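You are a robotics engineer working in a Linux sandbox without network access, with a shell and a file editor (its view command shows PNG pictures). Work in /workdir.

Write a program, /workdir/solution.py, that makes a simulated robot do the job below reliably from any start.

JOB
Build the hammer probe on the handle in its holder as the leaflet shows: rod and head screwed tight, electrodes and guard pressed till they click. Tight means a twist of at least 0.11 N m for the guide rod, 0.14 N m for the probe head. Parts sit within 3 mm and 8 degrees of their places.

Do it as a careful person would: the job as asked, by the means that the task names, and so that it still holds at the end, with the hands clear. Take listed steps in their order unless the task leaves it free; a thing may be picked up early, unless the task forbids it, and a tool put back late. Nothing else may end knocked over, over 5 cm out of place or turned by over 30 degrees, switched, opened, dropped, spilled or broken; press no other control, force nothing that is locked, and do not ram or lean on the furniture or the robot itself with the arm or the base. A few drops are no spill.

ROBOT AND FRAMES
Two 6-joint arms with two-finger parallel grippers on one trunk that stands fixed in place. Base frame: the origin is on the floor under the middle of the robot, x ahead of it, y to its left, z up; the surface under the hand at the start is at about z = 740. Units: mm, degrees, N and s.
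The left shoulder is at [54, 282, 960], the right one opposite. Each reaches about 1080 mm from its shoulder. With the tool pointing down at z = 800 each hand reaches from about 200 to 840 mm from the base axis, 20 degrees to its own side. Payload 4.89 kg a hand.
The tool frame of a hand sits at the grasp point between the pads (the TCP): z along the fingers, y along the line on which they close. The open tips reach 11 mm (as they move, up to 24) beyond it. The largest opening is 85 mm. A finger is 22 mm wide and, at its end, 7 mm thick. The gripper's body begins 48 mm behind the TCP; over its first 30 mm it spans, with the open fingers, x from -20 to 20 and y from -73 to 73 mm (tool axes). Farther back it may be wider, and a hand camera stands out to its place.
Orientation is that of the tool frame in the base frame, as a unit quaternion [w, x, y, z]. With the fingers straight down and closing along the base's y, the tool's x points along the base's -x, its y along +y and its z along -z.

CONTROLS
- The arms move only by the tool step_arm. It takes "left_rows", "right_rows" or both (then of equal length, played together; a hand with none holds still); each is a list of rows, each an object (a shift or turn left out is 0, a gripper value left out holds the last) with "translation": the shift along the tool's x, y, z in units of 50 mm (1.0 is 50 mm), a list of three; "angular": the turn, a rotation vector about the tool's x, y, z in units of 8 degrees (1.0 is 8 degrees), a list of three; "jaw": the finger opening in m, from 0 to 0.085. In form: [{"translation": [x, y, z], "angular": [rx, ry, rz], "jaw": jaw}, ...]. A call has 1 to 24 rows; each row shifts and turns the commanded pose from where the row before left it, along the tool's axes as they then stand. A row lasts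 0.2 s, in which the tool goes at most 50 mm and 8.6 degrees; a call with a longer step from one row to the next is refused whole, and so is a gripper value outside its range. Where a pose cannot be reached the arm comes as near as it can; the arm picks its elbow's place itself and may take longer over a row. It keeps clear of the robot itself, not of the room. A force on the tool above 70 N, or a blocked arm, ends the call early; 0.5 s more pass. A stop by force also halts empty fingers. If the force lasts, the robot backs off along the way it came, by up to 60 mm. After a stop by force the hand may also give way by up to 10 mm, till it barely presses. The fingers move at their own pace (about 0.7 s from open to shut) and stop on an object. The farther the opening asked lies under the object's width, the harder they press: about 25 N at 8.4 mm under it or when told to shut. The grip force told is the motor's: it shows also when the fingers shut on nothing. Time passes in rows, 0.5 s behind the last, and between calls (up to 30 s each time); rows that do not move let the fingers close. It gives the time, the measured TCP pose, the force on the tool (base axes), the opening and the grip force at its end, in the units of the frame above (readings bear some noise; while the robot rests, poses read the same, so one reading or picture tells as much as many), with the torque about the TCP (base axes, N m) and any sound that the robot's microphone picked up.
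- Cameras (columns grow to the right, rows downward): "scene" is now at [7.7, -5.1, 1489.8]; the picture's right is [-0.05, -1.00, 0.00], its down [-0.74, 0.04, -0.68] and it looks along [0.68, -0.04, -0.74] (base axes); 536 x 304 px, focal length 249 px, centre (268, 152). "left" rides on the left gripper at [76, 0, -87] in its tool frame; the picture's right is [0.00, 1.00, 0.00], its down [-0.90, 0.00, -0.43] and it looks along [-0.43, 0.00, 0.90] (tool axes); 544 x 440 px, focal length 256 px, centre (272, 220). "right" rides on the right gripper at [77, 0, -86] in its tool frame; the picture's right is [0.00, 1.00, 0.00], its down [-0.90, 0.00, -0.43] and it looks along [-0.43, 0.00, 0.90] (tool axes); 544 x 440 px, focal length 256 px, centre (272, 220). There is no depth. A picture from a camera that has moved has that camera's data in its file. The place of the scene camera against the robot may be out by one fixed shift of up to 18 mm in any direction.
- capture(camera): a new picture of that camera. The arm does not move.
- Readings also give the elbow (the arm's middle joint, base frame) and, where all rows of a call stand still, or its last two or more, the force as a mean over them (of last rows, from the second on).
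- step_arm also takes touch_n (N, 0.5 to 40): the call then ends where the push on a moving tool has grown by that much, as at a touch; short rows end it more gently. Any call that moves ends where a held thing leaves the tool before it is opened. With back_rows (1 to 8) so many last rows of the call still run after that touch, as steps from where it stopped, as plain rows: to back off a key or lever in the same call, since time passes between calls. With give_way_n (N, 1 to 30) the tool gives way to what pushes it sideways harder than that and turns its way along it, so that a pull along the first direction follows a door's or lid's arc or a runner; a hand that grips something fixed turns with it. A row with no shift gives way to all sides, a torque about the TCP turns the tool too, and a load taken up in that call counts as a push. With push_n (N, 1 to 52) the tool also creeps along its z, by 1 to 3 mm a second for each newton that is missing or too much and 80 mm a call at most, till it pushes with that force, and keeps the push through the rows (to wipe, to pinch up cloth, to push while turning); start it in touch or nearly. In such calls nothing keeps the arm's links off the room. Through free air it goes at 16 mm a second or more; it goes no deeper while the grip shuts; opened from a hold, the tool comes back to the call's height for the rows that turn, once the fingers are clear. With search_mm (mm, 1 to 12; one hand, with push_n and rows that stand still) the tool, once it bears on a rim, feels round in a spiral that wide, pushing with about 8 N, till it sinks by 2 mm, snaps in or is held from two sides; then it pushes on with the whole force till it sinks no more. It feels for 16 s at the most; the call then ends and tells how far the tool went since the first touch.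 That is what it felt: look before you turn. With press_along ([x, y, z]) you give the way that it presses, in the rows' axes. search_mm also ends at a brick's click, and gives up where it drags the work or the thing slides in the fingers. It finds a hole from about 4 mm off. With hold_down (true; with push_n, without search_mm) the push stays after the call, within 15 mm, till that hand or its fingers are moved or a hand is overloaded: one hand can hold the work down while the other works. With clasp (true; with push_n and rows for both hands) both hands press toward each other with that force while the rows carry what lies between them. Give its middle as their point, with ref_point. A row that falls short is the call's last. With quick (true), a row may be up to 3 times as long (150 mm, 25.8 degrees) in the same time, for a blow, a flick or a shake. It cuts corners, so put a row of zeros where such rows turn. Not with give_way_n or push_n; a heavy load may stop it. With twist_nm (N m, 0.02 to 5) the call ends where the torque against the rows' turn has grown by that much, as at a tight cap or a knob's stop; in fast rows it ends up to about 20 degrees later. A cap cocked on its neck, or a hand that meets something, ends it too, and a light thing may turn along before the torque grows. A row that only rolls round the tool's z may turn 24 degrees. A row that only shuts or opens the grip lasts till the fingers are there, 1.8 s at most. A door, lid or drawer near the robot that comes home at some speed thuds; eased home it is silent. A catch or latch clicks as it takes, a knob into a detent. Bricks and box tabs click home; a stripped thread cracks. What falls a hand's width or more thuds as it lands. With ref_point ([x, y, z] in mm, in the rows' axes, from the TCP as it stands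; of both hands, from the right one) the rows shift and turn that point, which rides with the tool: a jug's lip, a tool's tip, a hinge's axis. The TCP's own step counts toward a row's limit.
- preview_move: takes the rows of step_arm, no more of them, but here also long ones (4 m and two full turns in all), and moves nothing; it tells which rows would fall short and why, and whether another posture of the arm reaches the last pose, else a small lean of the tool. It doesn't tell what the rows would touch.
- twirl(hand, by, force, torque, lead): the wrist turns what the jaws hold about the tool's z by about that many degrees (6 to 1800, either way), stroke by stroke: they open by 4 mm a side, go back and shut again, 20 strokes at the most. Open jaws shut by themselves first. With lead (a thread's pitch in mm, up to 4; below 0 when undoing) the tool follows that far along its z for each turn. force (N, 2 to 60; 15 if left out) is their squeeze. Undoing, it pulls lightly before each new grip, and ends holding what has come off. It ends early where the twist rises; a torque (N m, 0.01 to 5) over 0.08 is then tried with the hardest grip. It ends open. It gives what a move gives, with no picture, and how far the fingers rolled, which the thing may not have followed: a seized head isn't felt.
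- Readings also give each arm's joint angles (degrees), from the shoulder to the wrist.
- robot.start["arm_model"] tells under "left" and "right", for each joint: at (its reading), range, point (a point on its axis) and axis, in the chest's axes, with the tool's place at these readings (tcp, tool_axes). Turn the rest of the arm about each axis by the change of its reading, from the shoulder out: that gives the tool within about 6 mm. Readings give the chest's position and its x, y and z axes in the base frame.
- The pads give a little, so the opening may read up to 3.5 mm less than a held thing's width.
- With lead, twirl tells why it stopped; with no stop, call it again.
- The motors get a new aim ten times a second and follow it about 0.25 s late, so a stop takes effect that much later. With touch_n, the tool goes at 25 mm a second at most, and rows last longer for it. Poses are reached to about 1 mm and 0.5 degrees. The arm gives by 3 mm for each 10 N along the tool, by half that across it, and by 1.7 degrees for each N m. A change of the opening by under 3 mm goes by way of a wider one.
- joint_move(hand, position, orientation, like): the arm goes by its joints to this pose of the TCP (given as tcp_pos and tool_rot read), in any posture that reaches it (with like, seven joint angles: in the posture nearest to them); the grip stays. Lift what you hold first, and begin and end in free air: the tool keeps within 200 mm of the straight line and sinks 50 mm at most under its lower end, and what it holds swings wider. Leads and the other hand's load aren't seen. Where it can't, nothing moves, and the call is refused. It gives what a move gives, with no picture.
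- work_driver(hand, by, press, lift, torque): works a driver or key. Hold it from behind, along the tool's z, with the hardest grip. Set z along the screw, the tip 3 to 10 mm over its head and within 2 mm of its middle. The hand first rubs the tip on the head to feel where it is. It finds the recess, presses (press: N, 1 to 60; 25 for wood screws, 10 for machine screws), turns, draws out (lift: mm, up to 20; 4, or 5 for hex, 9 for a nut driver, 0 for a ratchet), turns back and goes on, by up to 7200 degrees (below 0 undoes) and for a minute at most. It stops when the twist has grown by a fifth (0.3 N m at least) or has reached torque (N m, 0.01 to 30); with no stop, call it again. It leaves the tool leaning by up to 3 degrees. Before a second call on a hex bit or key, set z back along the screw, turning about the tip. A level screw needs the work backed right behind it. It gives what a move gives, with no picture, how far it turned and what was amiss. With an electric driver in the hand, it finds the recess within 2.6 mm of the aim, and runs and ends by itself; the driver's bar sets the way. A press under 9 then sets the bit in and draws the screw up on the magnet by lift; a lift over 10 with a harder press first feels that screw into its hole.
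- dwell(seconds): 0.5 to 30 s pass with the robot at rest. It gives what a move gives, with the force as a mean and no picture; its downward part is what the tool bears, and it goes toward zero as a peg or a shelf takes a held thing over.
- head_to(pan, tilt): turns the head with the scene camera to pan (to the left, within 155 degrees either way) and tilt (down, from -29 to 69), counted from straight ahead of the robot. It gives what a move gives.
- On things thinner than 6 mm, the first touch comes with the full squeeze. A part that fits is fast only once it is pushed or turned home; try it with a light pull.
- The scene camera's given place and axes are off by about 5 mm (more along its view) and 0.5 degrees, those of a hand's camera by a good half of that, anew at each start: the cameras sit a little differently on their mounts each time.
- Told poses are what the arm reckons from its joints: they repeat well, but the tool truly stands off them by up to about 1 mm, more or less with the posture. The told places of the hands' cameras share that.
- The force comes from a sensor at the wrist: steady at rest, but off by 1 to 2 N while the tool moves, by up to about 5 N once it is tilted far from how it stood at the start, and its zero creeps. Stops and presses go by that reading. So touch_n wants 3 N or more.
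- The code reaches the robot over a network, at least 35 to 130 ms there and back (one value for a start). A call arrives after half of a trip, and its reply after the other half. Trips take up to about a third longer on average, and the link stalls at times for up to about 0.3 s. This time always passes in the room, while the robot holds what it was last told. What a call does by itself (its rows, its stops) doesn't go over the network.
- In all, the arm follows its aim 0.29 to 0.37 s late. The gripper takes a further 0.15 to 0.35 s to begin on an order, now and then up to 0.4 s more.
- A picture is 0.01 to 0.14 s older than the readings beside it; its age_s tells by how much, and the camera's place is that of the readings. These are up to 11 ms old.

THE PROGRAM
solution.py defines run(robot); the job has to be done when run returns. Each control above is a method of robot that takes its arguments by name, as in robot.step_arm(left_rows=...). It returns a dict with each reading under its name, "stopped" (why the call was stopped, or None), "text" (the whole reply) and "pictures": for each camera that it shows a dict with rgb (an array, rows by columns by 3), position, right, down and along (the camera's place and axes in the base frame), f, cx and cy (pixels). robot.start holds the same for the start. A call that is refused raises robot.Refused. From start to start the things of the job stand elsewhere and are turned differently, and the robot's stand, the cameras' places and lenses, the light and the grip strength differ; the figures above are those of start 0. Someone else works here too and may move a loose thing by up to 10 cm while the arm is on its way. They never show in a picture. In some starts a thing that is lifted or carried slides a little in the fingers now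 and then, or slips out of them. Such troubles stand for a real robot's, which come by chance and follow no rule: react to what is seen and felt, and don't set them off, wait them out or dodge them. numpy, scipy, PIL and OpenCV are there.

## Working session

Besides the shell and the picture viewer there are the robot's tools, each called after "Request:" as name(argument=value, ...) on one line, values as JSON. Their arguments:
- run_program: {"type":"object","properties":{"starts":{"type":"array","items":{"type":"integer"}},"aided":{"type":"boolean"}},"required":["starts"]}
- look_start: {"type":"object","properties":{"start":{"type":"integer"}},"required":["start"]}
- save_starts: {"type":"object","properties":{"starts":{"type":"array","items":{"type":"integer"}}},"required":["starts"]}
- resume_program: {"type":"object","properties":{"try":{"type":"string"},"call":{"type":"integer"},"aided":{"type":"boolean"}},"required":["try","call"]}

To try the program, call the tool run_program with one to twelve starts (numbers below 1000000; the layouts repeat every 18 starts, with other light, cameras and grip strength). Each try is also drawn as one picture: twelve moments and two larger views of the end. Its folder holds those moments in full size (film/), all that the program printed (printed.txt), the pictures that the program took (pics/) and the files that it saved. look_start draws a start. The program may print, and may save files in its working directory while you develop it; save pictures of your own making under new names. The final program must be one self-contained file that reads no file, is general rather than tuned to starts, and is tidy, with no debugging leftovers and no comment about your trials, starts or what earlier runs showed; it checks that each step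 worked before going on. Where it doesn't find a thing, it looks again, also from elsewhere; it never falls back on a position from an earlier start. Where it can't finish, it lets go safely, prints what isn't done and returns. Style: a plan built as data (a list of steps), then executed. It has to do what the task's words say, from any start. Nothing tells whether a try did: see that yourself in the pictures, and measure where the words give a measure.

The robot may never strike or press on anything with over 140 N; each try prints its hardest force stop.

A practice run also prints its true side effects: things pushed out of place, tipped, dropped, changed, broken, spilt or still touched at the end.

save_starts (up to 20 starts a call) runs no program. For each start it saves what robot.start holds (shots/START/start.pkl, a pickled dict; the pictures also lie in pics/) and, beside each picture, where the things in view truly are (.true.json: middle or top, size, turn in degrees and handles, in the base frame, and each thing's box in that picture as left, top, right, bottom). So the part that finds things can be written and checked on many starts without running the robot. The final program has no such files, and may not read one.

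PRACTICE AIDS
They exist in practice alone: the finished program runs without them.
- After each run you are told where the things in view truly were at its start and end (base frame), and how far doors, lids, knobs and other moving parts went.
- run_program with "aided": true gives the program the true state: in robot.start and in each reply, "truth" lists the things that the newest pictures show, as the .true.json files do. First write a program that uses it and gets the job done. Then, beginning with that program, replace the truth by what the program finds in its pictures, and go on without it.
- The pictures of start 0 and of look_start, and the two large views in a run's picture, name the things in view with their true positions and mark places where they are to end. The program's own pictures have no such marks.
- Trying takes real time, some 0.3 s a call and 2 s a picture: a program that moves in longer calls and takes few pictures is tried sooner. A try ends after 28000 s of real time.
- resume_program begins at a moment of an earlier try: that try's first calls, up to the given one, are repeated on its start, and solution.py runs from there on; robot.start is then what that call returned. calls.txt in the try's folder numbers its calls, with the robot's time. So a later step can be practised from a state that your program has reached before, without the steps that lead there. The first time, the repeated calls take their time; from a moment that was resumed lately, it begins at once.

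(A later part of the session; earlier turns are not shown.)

```bash
cd /workdir; wc -l src/*.py; cat src/00_base.py src/10_kit.py
```

```text
   97 src/00_base.py
  108 src/10_kit.py
  226 src/20_vision.py
  236 src/30_arm.py
  113 src/40_cell.py
  191 src/50_find.py
  233 src/60_grip.py
  310 src/70_mount.py
  106 src/80_plan.py
 1620 total
"""Build the hammer probe on the handle in its holder, as the leaflet shows.

The hand cameras find the parts by fitting edge models to their pictures, every move is checked
against a model of the work place, and every joint is checked by touch, sound and sight.
Units are mm, degrees, N and N m. Poses are 4 x 4 matrices, in the base frame unless said otherwise.
"""
import copy
import itertools
import re
from collections.abc import Callable
from dataclasses import dataclass
from functools import cache, partial

import cv2
import numpy as np
from numpy.linalg import inv, norm
from scipy import ndimage
from scipy.spatial.distance import cdist
from scipy.spatial.transform import Rotation


class Failed(Exception):
    """Something did not work; another try may mend it."""


# ---------------------------------------------------------------------------------------- geometry

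X, Y, Z = np.eye(3)


def unit(vectors):
    return vectors / np.maximum(norm(vectors, axis=-1, keepdims=True), 1e-9)


def angle(a, b):
    return np.degrees(np.arccos(np.clip(np.sum(unit(a) * unit(b), axis=-1), -1, 1)))


def shift(vector):
    pose = np.eye(4)
    pose[:3, 3] = vector
    return pose


def turn(rotvec):
    pose = np.eye(4)
    pose[:3, :3] = cv2.Rodrigues(np.radians(np.asarray(rotvec, float)))[0]
    return pose


def rotvec_of(poses):
    return Rotation.from_matrix(poses[..., :3, :3]).as_rotvec(degrees=True)


def apply(pose, points):
    return points @ pose[:3, :3].T + pose[:3, 3]


def about(point, rotvec):
    """The motion that turns about an axis through the point."""
    return shift(point) @ turn(rotvec) @ shift(-point)


def blend(start, end, count):
    """count + 1 poses along the straight way from start to end."""
    rotvec, way = rotvec_of(inv(start) @ end), end[:3, 3] - start[:3, 3]
    return np.array([shift(way * s) @ start @ turn(rotvec * s) for s in np.linspace(0, 1, count + 1)])


DOWN = turn(180 * Y)
SPINS = np.array([turn(spin * Z) for spin in range(0, 360, 15)])


def pointing(yaw, lean):
    """A tool that points down, leant towards the heading yaw, with its camera on the low side."""
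    return turn(yaw * Z) @ turn(-lean * Y) @ DOWN


class Solids:
    """Boxes and cylinders, each given as (pose of its middle, half sizes, is it round)."""

    def __init__(self, items):
        into = np.array([inv(pose) for pose, _, _ in items], np.float32)
        self.axes, self.offsets = into[:, :3, :3].transpose(1, 2, 0), into[:, :3, 3].T
        self.half = np.array([half for _, half, _ in items], np.float32).T
        self.round = np.array([is_round for _, _, is_round in items])

    def distance(self, points):
        """The signed distance from each point to the nearest solid."""
        points = points.astype(np.float32)
        x, y, z = (np.abs(points @ self.axes[k] + self.offsets[k]) for k in range(3))
        x, y = np.where(self.round, np.sqrt(x * x + y * y), x), np.where(self.round, 0, y)
        x, y, z = x - self.half[0], y - self.half[1], z - self.half[2]
        outside = np.sqrt(np.maximum(x, 0) ** 2 + np.maximum(y, 0) ** 2 + np.maximum(z, 0) ** 2)
        return (outside + np.minimum(np.maximum(np.maximum(x, y), z), 0)).min(axis=-1)


# ----------------------------------------------------------------------------------------- the kit

@dataclass(frozen=True)
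class Shape:
    """A turned part. Its frame has z along its axis, from its foot to its top as it is mounted."""
    name: str
    height: float
    tubes: tuple          # (x offset, z from, z to, radius, bore radius)
    rings: tuple = ()     # further circles that show: (x offset, z, radius)
    colour: str = 'steel'
    grips: tuple = ()     # (height on the axis, depth of that point behind the finger tips, width)
    squeeze: float = 10   # how far under the width the fingers are told to go
    reversible: bool = False
    stands: bool = True

    @property
    def radius(self):
        return max(tube[3] for tube in self.tubes)

    @property
    def bulk(self):
        """The tube that shows most."""
        return max(self.tubes, key=lambda tube: (tube[2] - tube[1]) * tube[3])

    @property
    def lying(self):
        """Its tilt as it lies on its side, and the height of its middle."""
        return (90, self.radius) if self.stands else (94, 8)

    @property
    def spins(self):
        """The turns about its axis that make it look different."""
        return [turn(spin * Z) for spin in ((0, 45, 90, 135) if any(tube[0] for tube in self.tubes) else (0,))]


HOLDER = Shape('holder', 34, ((0, 0.5, 7.6, 44, 0), (0, 8, 33.7, 29.8, 18)), colour='brown')
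HANDLE = Shape('handle', 78, ((0, 0, 62, 15.9, 0), (0, 62, 78, 15.6, 0)), ((0, 78, 5.5), (0, 76.5, 4.2)),
               grips=((53, 7.6, 32),))
ROD = Shape('guide rod', 134, ((0, 0, 10, 4, 0), (0, 10, 23, 11, 0), (0, 23, 122, 5, 0), (0, 122, 134, 4, 0)),
            grips=((100, 16, 10), (69, 6, 10), (48, 5, 10)), stands=False)
BUFFER = Shape('buffer', 12, ((0, 1.5, 10.5, 13, 5.5), (0, 0, 12, 11.5, 7.3)), colour='red',
               grips=((6, 3.5, 26), (8, 3, 26)), squeeze=4, reversible=True)
WEIGHT = Shape('slide weight', 62, ((0, 2, 60, 18, 5.5),), ((0, 0, 16), (0, 0, 7.5), (0, 62, 16), (0, 62, 7.5)),
               grips=((45, 10, 36), (31, 10, 36)), reversible=True)
HEAD = Shape('probe head', 29, ((0, 0, 16, 23, 0), (0, 16, 18.4, 21, 0), (12.5, 18.4, 29, 6.5, 4), (-12.5, 18.4, 29, 6.5, 4)),
             colour='yellow', grips=((7, 4, 46), (11, 4, 46)))
ELECTRODE = Shape('electrode', 45, ((0, 0, 9, 2.5, 0), (0, 9, 21.7, 5.8, 0), (0, 21.7, 42, 1.5, 0)), colour='black',
                  grips=((17.5, 4.5, 12), (22, 4.5, 12), (22, 2.3, 12)))
GUARD = Shape('guard', 56, ((0, 0, 52, 25, 21.5), (0, 52, 56, 22, 0)), colour='orange', grips=((38, 10, 50),))

TABLE_TOP, BOARD_THICKNESS = 740, 9
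# In the board's frame, whose origin lies on the board's top under the handle. Boxes are (middle, half sizes).
IN_CRADLES = shift((-121, 230, 22)) @ turn(90 * X)
BOARD = ((-30, 0, -4.5), (170, 317, 4.5))
TABLE = ((0, 0, -109), (900, 900, 100))
FITTINGS = (((-63, -220, 6), (40, 15, 6)), ((-121, 181, 13), (20, 5, 13)), ((-121, 123, 13), (20, 5, 13)))
# What is kept clear of behind the board, and beyond each of its ends.
BEHIND = (((415, 0, 0), (200, 350, 60)), ((435, 0, 0), (200, 350, 140)), ((455, 0, 0), (200, 350, 270)))
BEYOND = (((0, 200, 0), (300, 200, 30)), ((0, 235, 0), (300, 200, 85)))
# What is kept clear of until the handle has been found, and until the loose parts have been.
UNKNOWN = (((100, 0, 0), (600, 900, 130)), ((450, 0, 0), (220, 900, 270)))
BLANKET = ((0, 0, 0), (300, 400, 62))


@dataclass(eq=False)
class Body:
    shape: Shape
    pose: np.ndarray

    @property
    def axis(self):
        return self.pose[:3, 2]

    @property
    def middle(self):
        return self.at(self.shape.height / 2)

    @property
    def lowest(self):
        sine = norm(self.axis[:2])
        return min(apply(self.pose, x * X + z * Z)[2] - radius * sine
                   for x, low, high, radius, _ in self.shape.tubes for z in (low, high))

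    def at(self, height):
        return self.pose[:3, 3] + height * self.axis

    def solids(self, grow=0):
        return [(self.pose @ shift((x, 0, (low + high) / 2)), np.add((radius, radius, (high - low) / 2), grow), True)
                for x, low, high, radius, _ in self.shape.tubes]

    def balls(self):
        """Balls (x, y, z, radius) that stand for the body while it is carried."""
        return np.array([(*apply(self.pose, np.array([x, 0, z])), radius)
                         for x, low, high, radius, _ in self.shape.tubes
                         for z in np.linspace(low, high, 3 + int((high - low) / max(radius, 4)))[1:-1]])


def joined(*pieces):
    """One shape out of several, each given as (shape, x offset, height of its foot)."""
    tubes = [(x + dx, low + dz, high + dz, *radii) for shape, dx, dz in pieces for x, low, high, *radii in shape.tubes]
    rings = [(x + dx, z + dz, radius) for shape, dx, dz in pieces for x, z, radius in shape.rings]
    return Shape('probe', max(tube[2] for tube in tubes), tuple(tubes), tuple(rings))


def boxes(frame, items):
    return [(frame @ shift(middle), half, False) for middle, half in items]
```

```bash
cd /workdir; cat src/30_arm.py
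```

```text
# ---------------------------------------------------------------------------------------- the arms

UPPER_ARM, FOREARM, WRIST_SIDE, WRIST_LINK, TOOL_LENGTH = 425, 392, 134, 100, 242
CAMERA = np.array([76.5, 0, -86.5])
OPEN = 85
TRAVEL_MARGIN = 12


def tip(gap):
    """How far the finger tips reach beyond the TCP at this opening."""
    return 11 + 0.922 * (np.sqrt(57.15 ** 2 - (gap / 2 - 4.9) ** 2) - 43)


def gripper_balls(gap):
    """Balls (x, y, z, radius) in the tool frame that stand for the gripper and its camera."""
    y, z = gap / 2, tip(gap)
    finger = [(x, y + dy, z, 0) for x in (-11, 0, 11) for dy in (0, 7)]
    finger += [(x, y + 3.5, z - dz, 3.5) for x in (-7.5, -2.5, 2.5, 7.5) for dz in (3.5, 9)]
    finger += [(x, y + 6.5, z - dz, 6.5) for x in (-5, 5) for dz in (15, 23, 31)]
    finger += [(x, y + dy, z - dz, 11) for x in (-7, 7) for dy, dz in ((12, 44), (24, 48))]
    finger += [(x, *place, 12) for x in (-8, 8) for place in ((y / 2 + 40, z / 2 - 60), (y / 4 + 46, -72), (30, -62))]
    body = [(0, y, z, 21) for y in (-21, 0, 21) for z in (-69, -86)]
    body += [(0, 0, z, 39) for z in (-118, -145, -175, -205)]
    body += [(-40, 0, -92, 17), (-40, 0, -108, 17), (52, 0, -108, 16), (81, 10, -98, 23), (81, -10, -98, 23)]
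    return np.concatenate([finger, np.array(finger) * (1, -1, 1, 1), body])


class Arm:
    """One arm. Its postures are rows of: heading, upper arm's tilt, elbow's bend, and the tool's
    pitch, side lean and roll against the arm's plane."""

    def __init__(self, cell, name):
        self.cell, self.name = cell, name
        self.side = 1 if name == 'left' else -1
        start = cell.readings
        self.shoulder = start['chest position'] + start['arm_model'][name]['point'][0] @ np.array(start['chest axes'])
        self.mount = np.eye(4)  # the camera's true place against its told one
        self.grasp = None       # how the hand is shut on something
        self.load = None        # the carried body, with its pose in the tool frame
        self.idle = np.zeros(3)  # the force that is read while the hand touches nothing
        self.home = shift(self.shoulder + (420, -40 * self.side, 70)) @ DOWN

    def reading(self, key):
        return np.array(self.cell.readings[f'{self.name}_{key}'], float)

    @property
    def pose(self):
        pose = shift(self.reading('tcp_pos'))
        pose[:3, :3] = Rotation.from_quat(np.roll(self.reading('tool_rot'), -1)).as_matrix()
        return pose

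    @property
    def gap(self):
        return float(self.reading('finger_gap'))

    @property
    def posture(self):
        return self.solve(self.pose)[0][0]

    @property
    def held(self):
        return Body(self.load.shape, self.pose @ self.load.pose)

    def tare(self):
        self.idle = self.reading('ft_force')

    def sight_load(self, views):
        """Correct where the load sits between the pads, where it can slide and swivel."""
        frame, spread = self.pose @ shift(self.load.at(self.grasp.height)), (2, 0.5, 3, 0.5, 4, 0.5)
        seen, score = refine(self.held, views, spread, (7, 5, 3, 2, 2), frame)
        for slip in (turn(6 * Y), turn(-6 * Y), shift(6 * Z), shift(12 * Z)):
            slipped = Body(seen.shape, frame @ slip @ inv(frame) @ self.held.pose)
            rival, rival_score = refine(slipped, views, spread, (3, 2, 2), frame)
            if rival_score > score + 0.025:
                seen, score = rival, rival_score
        if score > 0.1:
            self.load = Body(seen.shape, inv(self.pose) @ seen.pose)

    # Kinematics

    def solve(self, poses):
        """The postures for the poses, and whether each keeps well inside the arm's limits."""
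        poses = np.reshape(poses, (-1, 4, 4))
        wrist = poses[:, :3, 3] - TOOL_LENGTH * poses[:, :3, 2] - self.shoulder
        far = np.maximum(norm(wrist[:, :2], axis=1), WRIST_SIDE + 1)
        heading = np.arctan2(wrist[:, 1], wrist[:, 0]) + self.side * np.arcsin(WRIST_SIDE / far)
        tool = Rotation.from_rotvec(np.outer(-heading, Z)).as_matrix() @ poses[:, :3, :3] @ DOWN[:3, :3]
        pitch = np.arctan2(tool[:, 0, 2], tool[:, 2, 2])
        lean = np.arcsin(np.clip(-tool[:, 1, 2], -1, 1))
        roll = np.arctan2(tool[:, 1, 0], tool[:, 1, 1])
        out = np.sqrt(far ** 2 - WRIST_SIDE ** 2) - WRIST_LINK * np.cos(pitch)
        up = wrist[:, 2] + WRIST_LINK * np.sin(pitch)
        bend = np.arccos(np.clip((out ** 2 + up ** 2 - UPPER_ARM ** 2 - FOREARM ** 2) / (2 * UPPER_ARM * FOREARM), -1, 1))
        tilt = np.arctan2(out, up) - np.arctan2(FOREARM * np.sin(bend), UPPER_ARM + FOREARM * np.cos(bend))
        postures = np.degrees(np.stack([heading, tilt, bend, pitch, lean, roll], axis=1))
        _, tilt, bend, pitch, lean, roll = postures.T
        return postures, ((bend > 22) & (bend < 150) & (np.abs(tilt) < 88) & (np.abs(tilt + bend - pitch - 100) < 155)
                          & (self.side * lean > -68) & (self.side * lean < 54) & (np.abs(roll) < 169))

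    def links(self, postures):
        """The tool poses for the postures, and the balls (x, y, z, radius) that stand for the arm."""
        heading, tilt, bend, pitch, lean, roll = np.radians(postures).T[:, :, None]
        ahead, inward = np.cos(heading) * X + np.sin(heading) * Y, self.side * (np.sin(heading) * X - np.cos(heading) * Y)
        elbow = self.shoulder + UPPER_ARM * (np.sin(tilt) * ahead + np.cos(tilt) * Z)
        end = elbow + FOREARM * (np.sin(tilt + bend) * ahead + np.cos(tilt + bend) * Z)
        knuckle, link = end + WRIST_SIDE * inward, np.cos(pitch) * ahead - np.sin(pitch) * Z
        wrist = knuckle + WRIST_LINK * link
        poses = np.tile(np.eye(4), (len(postures), 1, 1))
        poses[:, :3, :3] = (Rotation.from_rotvec(heading * Z) * Rotation.from_euler('YXZ', np.hstack([pitch, lean, roll]))
                            ).as_matrix() @ DOWN[:3, :3]
        poses[:, :3, 3] = wrist + TOOL_LENGTH * poses[:, :3, 2]
        chains = ((self.shoulder + 138 * inward, elbow + 138 * inward, 66, 6), (elbow, end, 52, 9),
                  (end - 20 * inward, knuckle + 20 * inward, 47, 5), (knuckle - 20 * link, wrist + 20 * link, 47, 4),
                  (wrist - 25 * poses[:, :3, 2], wrist, 47, 2))
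        balls = [np.insert(a + s * (b - a), 3, radius, axis=1)
                 for a, b, radius, count in chains for s in np.linspace(0, 1, count)]
        return poses, np.stack(balls, axis=1)

    def balls(self, postures, gap, load=None):
        """All balls of the arm, its gripper and a load, for each posture."""
        poses, arm = self.links(postures)
        hand = np.concatenate([gripper_balls(gap), load.balls()]) if load else gripper_balls(gap)
        placed = np.tile(hand, (len(poses), 1, 1))
        placed[..., :3] = hand[:, :3] @ poses[:, :3, :3].transpose(0, 2, 1) + poses[:, None, :3, 3]
        return np.concatenate([placed, arm], axis=1)

    def present_balls(self):
        return self.balls(self.posture[None], self.gap, self.load)[0]

    def parked_balls(self):
        return self.balls(self.solve(self.home)[0], OPEN)[0]

    def clearance(self, postures, gap, solids, others=None, load=None):
        """The least distance over the postures to the solids and to the other arm's balls."""
        balls = self.balls(postures, gap, load).reshape(-1, 4)
        least = (solids.distance(balls[:, :3]) - balls[:, 3]).min()
        if others is not None:
            least = min(least, (cdist(balls[:, :3], others[:, :3]) - balls[:, 3:] - others[:, 3]).min())
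        return least

    def fits(self, poses, gap, solids, margin, others=None, load=None):
        """Whether the arm can go through the poses and keep the margin."""
        postures, reached = self.solve(poses)
        return (reached.all() and np.abs(np.diff(postures, axis=0)).max(initial=0) < 90
                and self.clearance(postures, gap, solids, others, load) >= margin)

    def effort(self, postures, start=None):
        """About how many rows it takes to get to the postures."""
        change = postures - (self.posture if start is None else start)
        return norm(change * (0.3, 0.25, 0.2, 0.13, 0.13, 0.12), axis=-1)

    # Motion

    def play(self, rows, **options):
        """Play the rows. Tells whether a touch or a twist that the options ask for ended them."""
        for first in range(0, len(rows), 24):
            stopped = self.cell.call('step_arm', **{f'{self.name}_rows': rows[first:first + 24]}, **options)
            if self.load and (self.gap < self.grasp.width - 3.2 or 'left the tool' in stopped):
                name, self.load = self.load.shape.name, None
                raise Failed(f'the {name} slipped out of the {self.name} hand')
            if 'asked' in stopped:
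                return True
            if stopped:
                raise Failed(f'the {self.name} arm was stopped: {stopped}')
        return False

    def follow(self, poses, rest=0, **options):
        steps = inv(poses[:-1]) @ poses[1:]
        rows = [{'translation': (step[:3, 3] / 50).tolist(), 'angular': (rotvec / 8).tolist()}
                for step, rotvec in zip(steps, rotvec_of(steps))]
        return self.play(rows + [{}] * rest, **options)

    def line(self, goal, step=15, **options):
        """Go straight to the goal, by so many mm a row."""
        start = self.pose
        length = max(norm(goal[:3, 3] - start[:3, 3]) / step, norm(rotvec_of(inv(start) @ goal)) / 6)
        return self.follow(blend(start, goal, int(length) + 1), **options)

    def set_gap(self, gap):
        if abs(gap - self.gap) > 2:
            self.play([{'jaw': float(np.clip(gap, 0, OPEN)) / 1000}])

    def travel(self, goal):
        """Go to the goal round everything that is known to be in the way."""
        for _ in range(2):
            for start, end in itertools.pairwise(self.route(self.solve(goal)[0][0])):
                share = np.linspace(0, 1, 40)[:, None]
                poses = self.links(start + share * (end - start))[0]
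                steps = inv(poses[:-1]) @ poses[1:]
                rows = np.maximum(norm(steps[:, :3, 3], axis=1) / (30 if self.load else 42), norm(rotvec_of(steps), axis=1) / 8)
                rows = np.append(0, np.cumsum(rows + 1e-6))
                marks = np.linspace(0, rows[-1], int(rows[-1]) + 2)
                marks = np.insert(marks, -1, 0.3 * marks[-2] + 0.7 * marks[-1])
                self.follow(self.links(start + np.interp(marks, rows, share[:, 0])[:, None] * (end - start))[0], rest=1)
            miss = inv(self.pose) @ goal
            if norm(miss[:3, 3]) < 4 and norm(rotvec_of(miss)) < 2:
                return
        raise Failed(f'the {self.name} arm did not get where it was sent')

    def route(self, end):
        """The shortest free way to the posture, over two postures in between at the most."""
        start, solids, others = self.posture, self.cell.solids(), self.cell.other(self).present_balls()
        room = [self.clearance(posture[None], self.gap, solids, others, self.load) for posture in (start, end)]
        stops, limits = [start, end], [min(TRAVEL_MARGIN, r - 1.5) for r in room]
        known = {}

        def free(i, j):
            if (i, j) not in known:
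                count = 3 + int(2.5 * self.effort(stops[j], stops[i]))
                way = np.linspace(stops[i], stops[j], count)
                limit = min(limits[k] if k < 2 else TRAVEL_MARGIN for k in (i, j))
                known[i, j] = all(self.clearance(way[k::3], self.gap, solids, others, self.load) >= limit for k in (1, 2, 0))
            return known[i, j]

        if free(0, 1):
            return stops
        random = self.cell.random
        drawn_back = [pose @ shift(-back * Z) for pose in self.links(np.array(stops))[0] for back in (40, 100)]
        for spread in (1, 2, 3, 0.5):
            poses = self.links(start + random.choice((0, 0.5, 1), (24, 1)) * (end - start))[0]
            poses[:, :3, 3] += spread * random.uniform((-70, -50, 0), (20, 50, 110), (24, 3))
            postures, reached = self.solve([*poses, *drawn_back * (spread == 1)])
            stops += [p for p in postures[reached] if self.clearance(p[None], self.gap, solids, others, self.load) > TRAVEL_MARGIN]
            between = range(2, len(stops))
            ways = [(0, *via, 1) for count in (1, 2) for via in itertools.permutations(between, count)]
            table = np.array([self.effort(np.array(stops), stop) for stop in stops]) + 4
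            for way in sorted(ways, key=lambda w: table[w[:-1], w[1:]].sum()):
                if free(0, way[1]) and free(way[-2], 1) and all(free(*pair) for pair in itertools.pairwise(way)):
                    return [stops[k] for k in way]
        raise Failed(f'there is no free way for the {self.name} arm')

    def park(self):
        if norm(self.home[:3, 3] - self.pose[:3, 3]) > 20:
            self.travel(self.home)
```

```bash
cd /workdir; cat src/40_cell.py src/50_find.py
```

```text
# ------------------------------------------------------------------------------------ the work place

SIGHT = unit(np.array([-0.2, 0, 1]))  # the way from a hand's camera that the fingers leave free
GRAZE = 1  # how much nearer the finger tips may come to the floor than to anything else
STANCES = np.array([pointing(yaw, lean) for yaw in range(0, 360, 20) for lean in (-25, -10, 0, 15, 30, 45, 60, 72)])


class Cell:
    """The robot, and what is known of the things before it."""

    def __init__(self, robot):
        self.robot, self.readings = robot, dict(robot.start)
        self.arms = [Arm(self, 'left'), Arm(self, 'right')]
        self.random = np.random.default_rng(0)
        self.fast = False   # whether the present step's part has been felt or heard to be fast
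        self.setbacks = 0   # in the present step
        self.board = shift((700, 0, TABLE_TOP + BOARD_THICKNESS))  # a guess, until the holder is found
        self.calibrated = False
        self.holder = None
        self.probe = None   # the handle with all that is built on it
        self.pending = None  # what may sit on the probe, but has not been found to be in its place
        self.loose = None   # the parts that lie about

    def call(self, control, **arguments):
        """Use a control and keep its readings. Tells why it was stopped or fell short, if it did."""
        reply = getattr(self.robot, control)(**arguments)
        self.readings.update(reply)
        for sound in re.findall('snap|pop', reply['text'].partition('heard:')[2].partition('\n')[0]):
            self.fast = sound == 'snap'
        return reply['stopped'] or 'out of reach' * ('out of reach' in reply['text'])

    def settle(self, board):
        self.board, self.holder, self.probe = board, Body(HOLDER, board), Body(HANDLE, board)

    def other(self, arm):
        return self.arms[arm is self.arms[0]]

    def nearest(self, point):
        return min(self.arms, key=lambda arm: norm(arm.shoulder - point))

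    def floor(self, points):
        """The height of the board or the table under the points."""
        beside = (np.abs(apply(inv(self.board), points) - BOARD[0]) > BOARD[1])[..., :2].any(axis=-1)
        return self.board[2, 3] - BOARD_THICKNESS * beside

    def rests(self, body):
        return -6 < body.lowest - self.floor(body.middle) < 25

    def carrier(self):
        return next((arm for arm in self.arms if arm.load), None)

    def things(self, without=(), grow=3):
        """The solids of all that is on the board. The things that stand free are grown by a margin."""
        items = boxes(self.board, [*FITTINGS, *[BLANKET] * (self.loose is None)]) + self.holder.solids()
        for body in (self.probe, self.pending, *(self.loose or ())):
            if body and body not in without:
                items += body.solids(grow)
        return items

    def keep_out(self):
        """Other people's things lie beyond the board's ends and the loose parts, and the leaflet stands behind them."""
        x, y, _ = apply(inv(self.board), np.array([body.middle for body in (self.probe, *(self.loose or ()))])).T
        back = shift(np.clip(x.max() - BOARD[0][0] - BOARD[1][0] - 40, 0, 60) * X)
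        ends = [shift(side * max(BOARD[1][1] + 8, (side * y).max() + 75) * Y) @ turn((90 - 90 * side) * Z) for side in (1, -1)]
        return boxes(self.board @ back, BEHIND) + [item for end in ends for item in boxes(self.board @ end, BEYOND)]

    def solids(self, without=(), grow=3):
        """All that is in the way."""
        if self.probe is None:
            return Solids(boxes(self.board, UNKNOWN))
        return Solids(boxes(self.board @ shift(-GRAZE * Z), (TABLE, BOARD)) + self.keep_out() + self.things(without, grow))

    def look(self, arm):
        self.call('capture', camera=arm.name)
        balls = np.concatenate([each.balls(each.posture[None], each.gap)[0] for each in self.arms])
        return View(self.readings['pictures'][arm.name], arm).behind(balls)

    def viewpoint(self, arm, target, distance, slant, unlike=(), apart=30, without=(), others=None):
        """The nearest free pose from which the arm's camera sees the target at that distance and range
        of slants from the upright, so many degrees apart from cameras at the places in unlike."""
        eyes = target - distance * STANCES[:, :3, :3] @ SIGHT
        poses = STANCES.copy()
        poses[:, :3, 3] = eyes - STANCES[:, :3, :3] @ CAMERA
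        postures, good = arm.solve(poses)
        slants = angle(eyes - target, Z)
        good &= (slants >= slant[0]) & (slants <= slant[1])
        for eye in unlike:
            good &= angle(eyes - target, eye - target) > apart
        solids, screens = self.solids(), self.solids(without)
        others = self.other(arm).present_balls() if others is None else others
        for k in np.argsort(arm.effort(postures) + self.random.uniform(0, 4 * self.setbacks, len(poses))):
            if good[k] and arm.clearance(postures[k][None], arm.gap, solids, others, arm.load) > TRAVEL_MARGIN + 4:
                ray = np.linspace(target, eyes[k], 24)[6:]
                if distance > 300 or min(screens.distance(ray).min(), (cdist(ray, others[:, :3]) - others[:, 3]).min()) > 9:
                    return poses[k]
        return None

    def observe(self, arm, target, shots, without=()):
        """Views of the target from different sides, one for each (distance, slants) that can be had."""
        views = []
        self.other(arm).park()
        for distance, slant in shots:
            for farther, apart in ((1, 30), (1.25, 25), (1.7, 15)):
                pose = self.viewpoint(arm, target, farther * distance, slant, [view.eye for view in views], apart, without)
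                if pose is not None:
                    arm.travel(pose)
                    views.append(self.look(arm))
                    break
        if not views:
            raise Failed(f'the {arm.name} camera cannot be brought to look there')
        return views


# ---------------------------------------------------------------------------------- finding things

GRID = 3
SEEN = 0.19  # the least merit of a fit that is believed
SEARCH_ORDER = (GUARD, HEAD, BUFFER, WEIGHT, ROD, ELECTRODE)  # what may be mistaken for another part comes after it
CALIBRATION_SHOTS = ((170, (0, 15)), (190, (35, 60)), (260, (20, 45)), (180, (35, 60)), (170, (20, 45)), (240, (30, 60)))
CLOSE_SHOTS = ((180, (0, 50)), (180, (0, 50)))


def overview(cell, stray):
    """Views of the whole board from above, from places that stray by so much from the usual ones."""
    views = []
    for arm in cell.arms:
        for ahead in (-120, 90):
            target = apply(cell.board, np.array([ahead, 150 * arm.side, 0]) + cell.random.uniform(-stray, stray, 3) * (X + Y))
            views += cell.observe(arm, target, [(380, (0, 30))])
    return views


def chart(cell, views, colour, height):
    """A grid of points at this height over the floor, and how much the views show the colour at each."""
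    x, y = np.meshgrid(np.arange(-270, 220, GRID), np.arange(-420, 420, GRID))
    points = apply(cell.board, np.stack([x, y, 0 * x], axis=-1))
    points[..., 2] = cell.floor(points) + height
    share, seen = np.sum([view.likeness(points, colour) for view in views], axis=0)
    return points, share / (seen + 0.3)


def peaks(grid, width, least=0.03):
    """The indices of the grid's peaks, highest first."""
    found = np.nonzero((grid == ndimage.maximum_filter(grid, width)) & (grid > least))
    return tuple(index[np.argsort(-grid[found])] for index in found)


def seeds(cell, views, shape, height):
    """The likely places of the shape, best first, from how the views look at this height over the floor."""
    points, level = chart(cell, views, shape.colour, height)
    size = 0.6 * shape.radius / GRID
    return points[peaks(ndimage.gaussian_filter(level, size) - ndimage.gaussian_filter(level, 3 * size), int(3 * size) + 3)]


def streaks(cell, views):
    """Where long glints lie on the floor, the rod's poses along each, either way round."""
    points, level = chart(cell, views, ROD.colour, ROD.lying[1])
    offsets, headings, answers = GRID * np.mgrid[-33:34, -33:34].T, np.arange(0, 180, 4), []
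    for heading in headings:
        along, across = np.abs(offsets @ turn(heading * Z)[:2, :2]).transpose(2, 0, 1)
        beside, beyond = (across > 5) & (across < 15), (along > 70) & (along < 100)
        core, flanks, ends = (along < 67) & (across < 5), (along < 67) & beside, beyond & (across < 5)
        answers.append(cv2.filter2D(level, -1, core / core.sum() - 0.4 * flanks / flanks.sum() - 0.6 * ends / ends.sum()))
    found = peaks(np.max(answers, axis=0), 25, 0.7 * np.max(answers))
    return [[resting(cell, ROD, point, heading + flip, *ROD.lying) for flip in (0, 180)]
            for point, heading in zip(points[found][:4], rotvec_of(cell.board)[2] + headings[np.argmax(answers, axis=0)[found]])]


def resting(cell, shape, point, heading, tilt, height, spin=SPINS[0]):
    """The shape with its middle that high over the floor at the point, and its top tilted towards the heading."""
    middle = point * (X + Y) + (cell.floor(point) + height) * Z
    return Body(shape, shift(middle) @ turn(heading * Z) @ turn(tilt * Y) @ spin @ shift(-shape.height / 2 * Z))


def restings(cell, shape, point, fallen, likely=0):
    """The ways in which the shape may rest at the point: upright, or if it may have fallen, any way."""
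    ways = [(0, 0, shape.height / 2)] if shape.stands else []
    if fallen:
        ways += [(heading, 30, shape.height / 2 + 2) for heading in range(0, 360, 90) if ways]
        ways += [(0, 180, shape.height / 2)] * (shape.stands and not shape.reversible)
        ways += [(likely + heading, *shape.lying) for heading in range(0, 180 if shape.reversible else 360, 20)]
    return [resting(cell, shape, point, *way, spin) for way in ways for spin in shape.spins]


def suspects(cell, views, shape, fallen, taken):
    """For each place where the shape seems to be and that is not taken, guesses at its pose there."""
    if shape is ROD:
        return streaks(cell, views) if fallen else [[Body(ROD, cell.board @ IN_CRADLES)]]
    places = seeds(cell, views, shape, shape.radius if fallen else shape.height if shape is WEIGHT else np.mean(shape.bulk[1:3]))
    return [restings(cell, shape, place, fallen) for place in places[taken.distance(places) > 5][:10]]


def merit_of(body, views, score):
    """How far a fit with that score can be believed, by the body's colour and by its edges all round.
    The weight mirrors what is about it, and the slender parts show faintly from some sides."""
    tint = 1 if body.shape is WEIGHT else min(0.4 + coloured(body, views), 1)
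    all_round = 0.8 * score if body.shape is ROD else weakest(body, views) * (2.8 if body.shape is ELECTRODE else 1)
    return tint * np.sqrt(score * all_round)


def best_fit(guesses, views, span, plausible):
    """The best of the guesses that is plausible after fitting, and its merit."""
    best, merit = None, 0
    for guess, _ in sorted((sweep(guess, views, span) for guess in guesses), key=lambda pair: -pair[1])[:3]:
        body, score = refine(guess, views, reaches=(5, 4, 3, 2, 2))
        score = merit_of(body, views, score) * plausible(body)
        if score > merit:
            best, merit = body, score
    return best, merit


def find_station(cell, views):
    """Find the handle in its holder and the board under it, and calibrate both cameras on them."""
    station = joined((HOLDER, 0, 0), (HANDLE, 0, 0))
    guesses = [Body(station, shift((x, y, cell.board[2, 3]))) for x, y, _ in seeds(cell, views, HOLDER, 15)[:5]]
    feet = []
    for arm in reversed(cell.arms):
        own = [view for view in views if view.arm is arm]
        rough, score = max((sweep(guess, own, 22) for guess in guesses), key=lambda pair: pair[1], default=(None, 0))
        if score > 0.15:
            cell.settle(board_under(rough.at(0), own))
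            close = cell.observe(arm, cell.probe.at(55), CALIBRATION_SHOTS, without=[cell.probe])
            found, score = calibrate(arm, close, rough)
        if score < 0.3:
            raise Failed(f'the {arm.name} camera does not show the handle')
        feet.append(found.at(0))
    cell.settle(board_under(np.mean(feet, axis=0), views))
    cell.calibrated = True


def board_under(foot, views):
    """The board's frame, turned about the handle's foot so that its rim lies on that in the views."""
    corners = BOARD[0] + BOARD[1] * np.array([(1, 1, 1), (-1, 1, 1), (-1, -1, 1), (1, -1, 1), (1, 1, 1)])
    rim = np.concatenate([np.linspace(a, b, 30) for a, b in itertools.pairwise(corners)])
    tangents = np.repeat(unit(np.diff(corners, axis=0)), 30, axis=0)

    def turned(heading):
        (more,), score = fit(views, lambda eye: (rim, tangents),
                             lambda x, view: inv(view.pose) @ shift(foot) @ turn((heading + x[0]) * Z), (3,), (9, 5, 3))
        return score, heading + more

    return shift(foot) @ turn(max(map(turned, range(-40, 41, 4)))[1] * Z)


def find_parts(cell, views, shapes):
    """Find these loose parts anew. Tells which of them are still missing."""
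    built = [body for body in (cell.probe, cell.pending) if body]
    views = [view.behind(np.vstack([body.balls() for body in built])) for view in views]
    cell.loose, missing = [], []
    for shape in sorted(set(shapes), key=SEARCH_ORDER.index):
        wanted, fits = shapes.count(shape), []
        for fallen in (False, True):
            taken = Solids([item for body in (cell.holder, *built, *cell.loose) for item in body.solids()])
            fits += [best_fit(guesses, views, 12 + min(shape.height / 6, 10), cell.rests)
                     for guesses in suspects(cell, views, shape, fallen, taken)]
            found = []
            for body, merit in sorted(fits, key=lambda pair: -pair[1]):
                if (merit > SEEN and len(found) < wanted and taken.distance(body.middle[None])[0] > 3
                        and all(norm(body.middle - other.middle) > 1.5 * shape.radius for other in found)):
                    found.append(body)
            if len(found) == wanted:
                break
        cell.loose += found
        missing += [shape] * (wanted - len(found))
    return missing


def survey(cell, shapes):
    """Find the loose parts, from other places if some do not show."""
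    for stray in (25, 70, 110):
        cell.loose = None
        views = overview(cell, stray)
        if not cell.calibrated:
            find_station(cell, views)
        if not find_parts(cell, views, shapes):
            return


def inspect(cell, part):
    """Take a close look at a loose part, which may lie any way, and correct its pose.
    A faint fit is believed if it is just where the part was seen before."""
    views = cell.observe(cell.nearest(part.middle), part.middle, CLOSE_SHOTS, without=[part])
    views = [view.behind(cell.probe.balls()) for view in views]
    heading = np.degrees(np.arctan2(part.axis[1], part.axis[0]))
    guesses = [part, *restings(cell, part.shape, part.middle, True, heading)]
    if part.shape is ROD:
        guesses.append(Body(ROD, cell.board @ IN_CRADLES))
    found, merit = best_fit(guesses, views, 8, cell.rests)
    if merit < SEEN / 2 or merit < SEEN and norm(found.middle - part.middle) > 3:
        raise Failed(f'the {part.shape.name} is not where it was')
    flipped = part.shape.reversible and found.axis[2] < 0
    part.pose = found.pose @ about(part.shape.height / 2 * Z, 180 * X * flipped)
    return views


def confirm(part, views):
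    """Check that the newest view still shows the part in its place, and correct its pose by all views."""
    shown, _ = project(views[-1], partial(outline, part.shape), inv(views[-1].pose) @ part.pose)
    seen, score = refine(part, views[-1:], (3, 3, 3, 3, 3, 3), (7, 4, 3, 2))
    if len(shown) > 25 and (score < 0.17 or norm(seen.middle - part.middle) > 5):
        raise Failed(f'the {part.shape.name} has moved')
    part.pose = refine(part, views, (2, 2, 2, 3, 3, 3), (3, 2, 2))[0].pose
```

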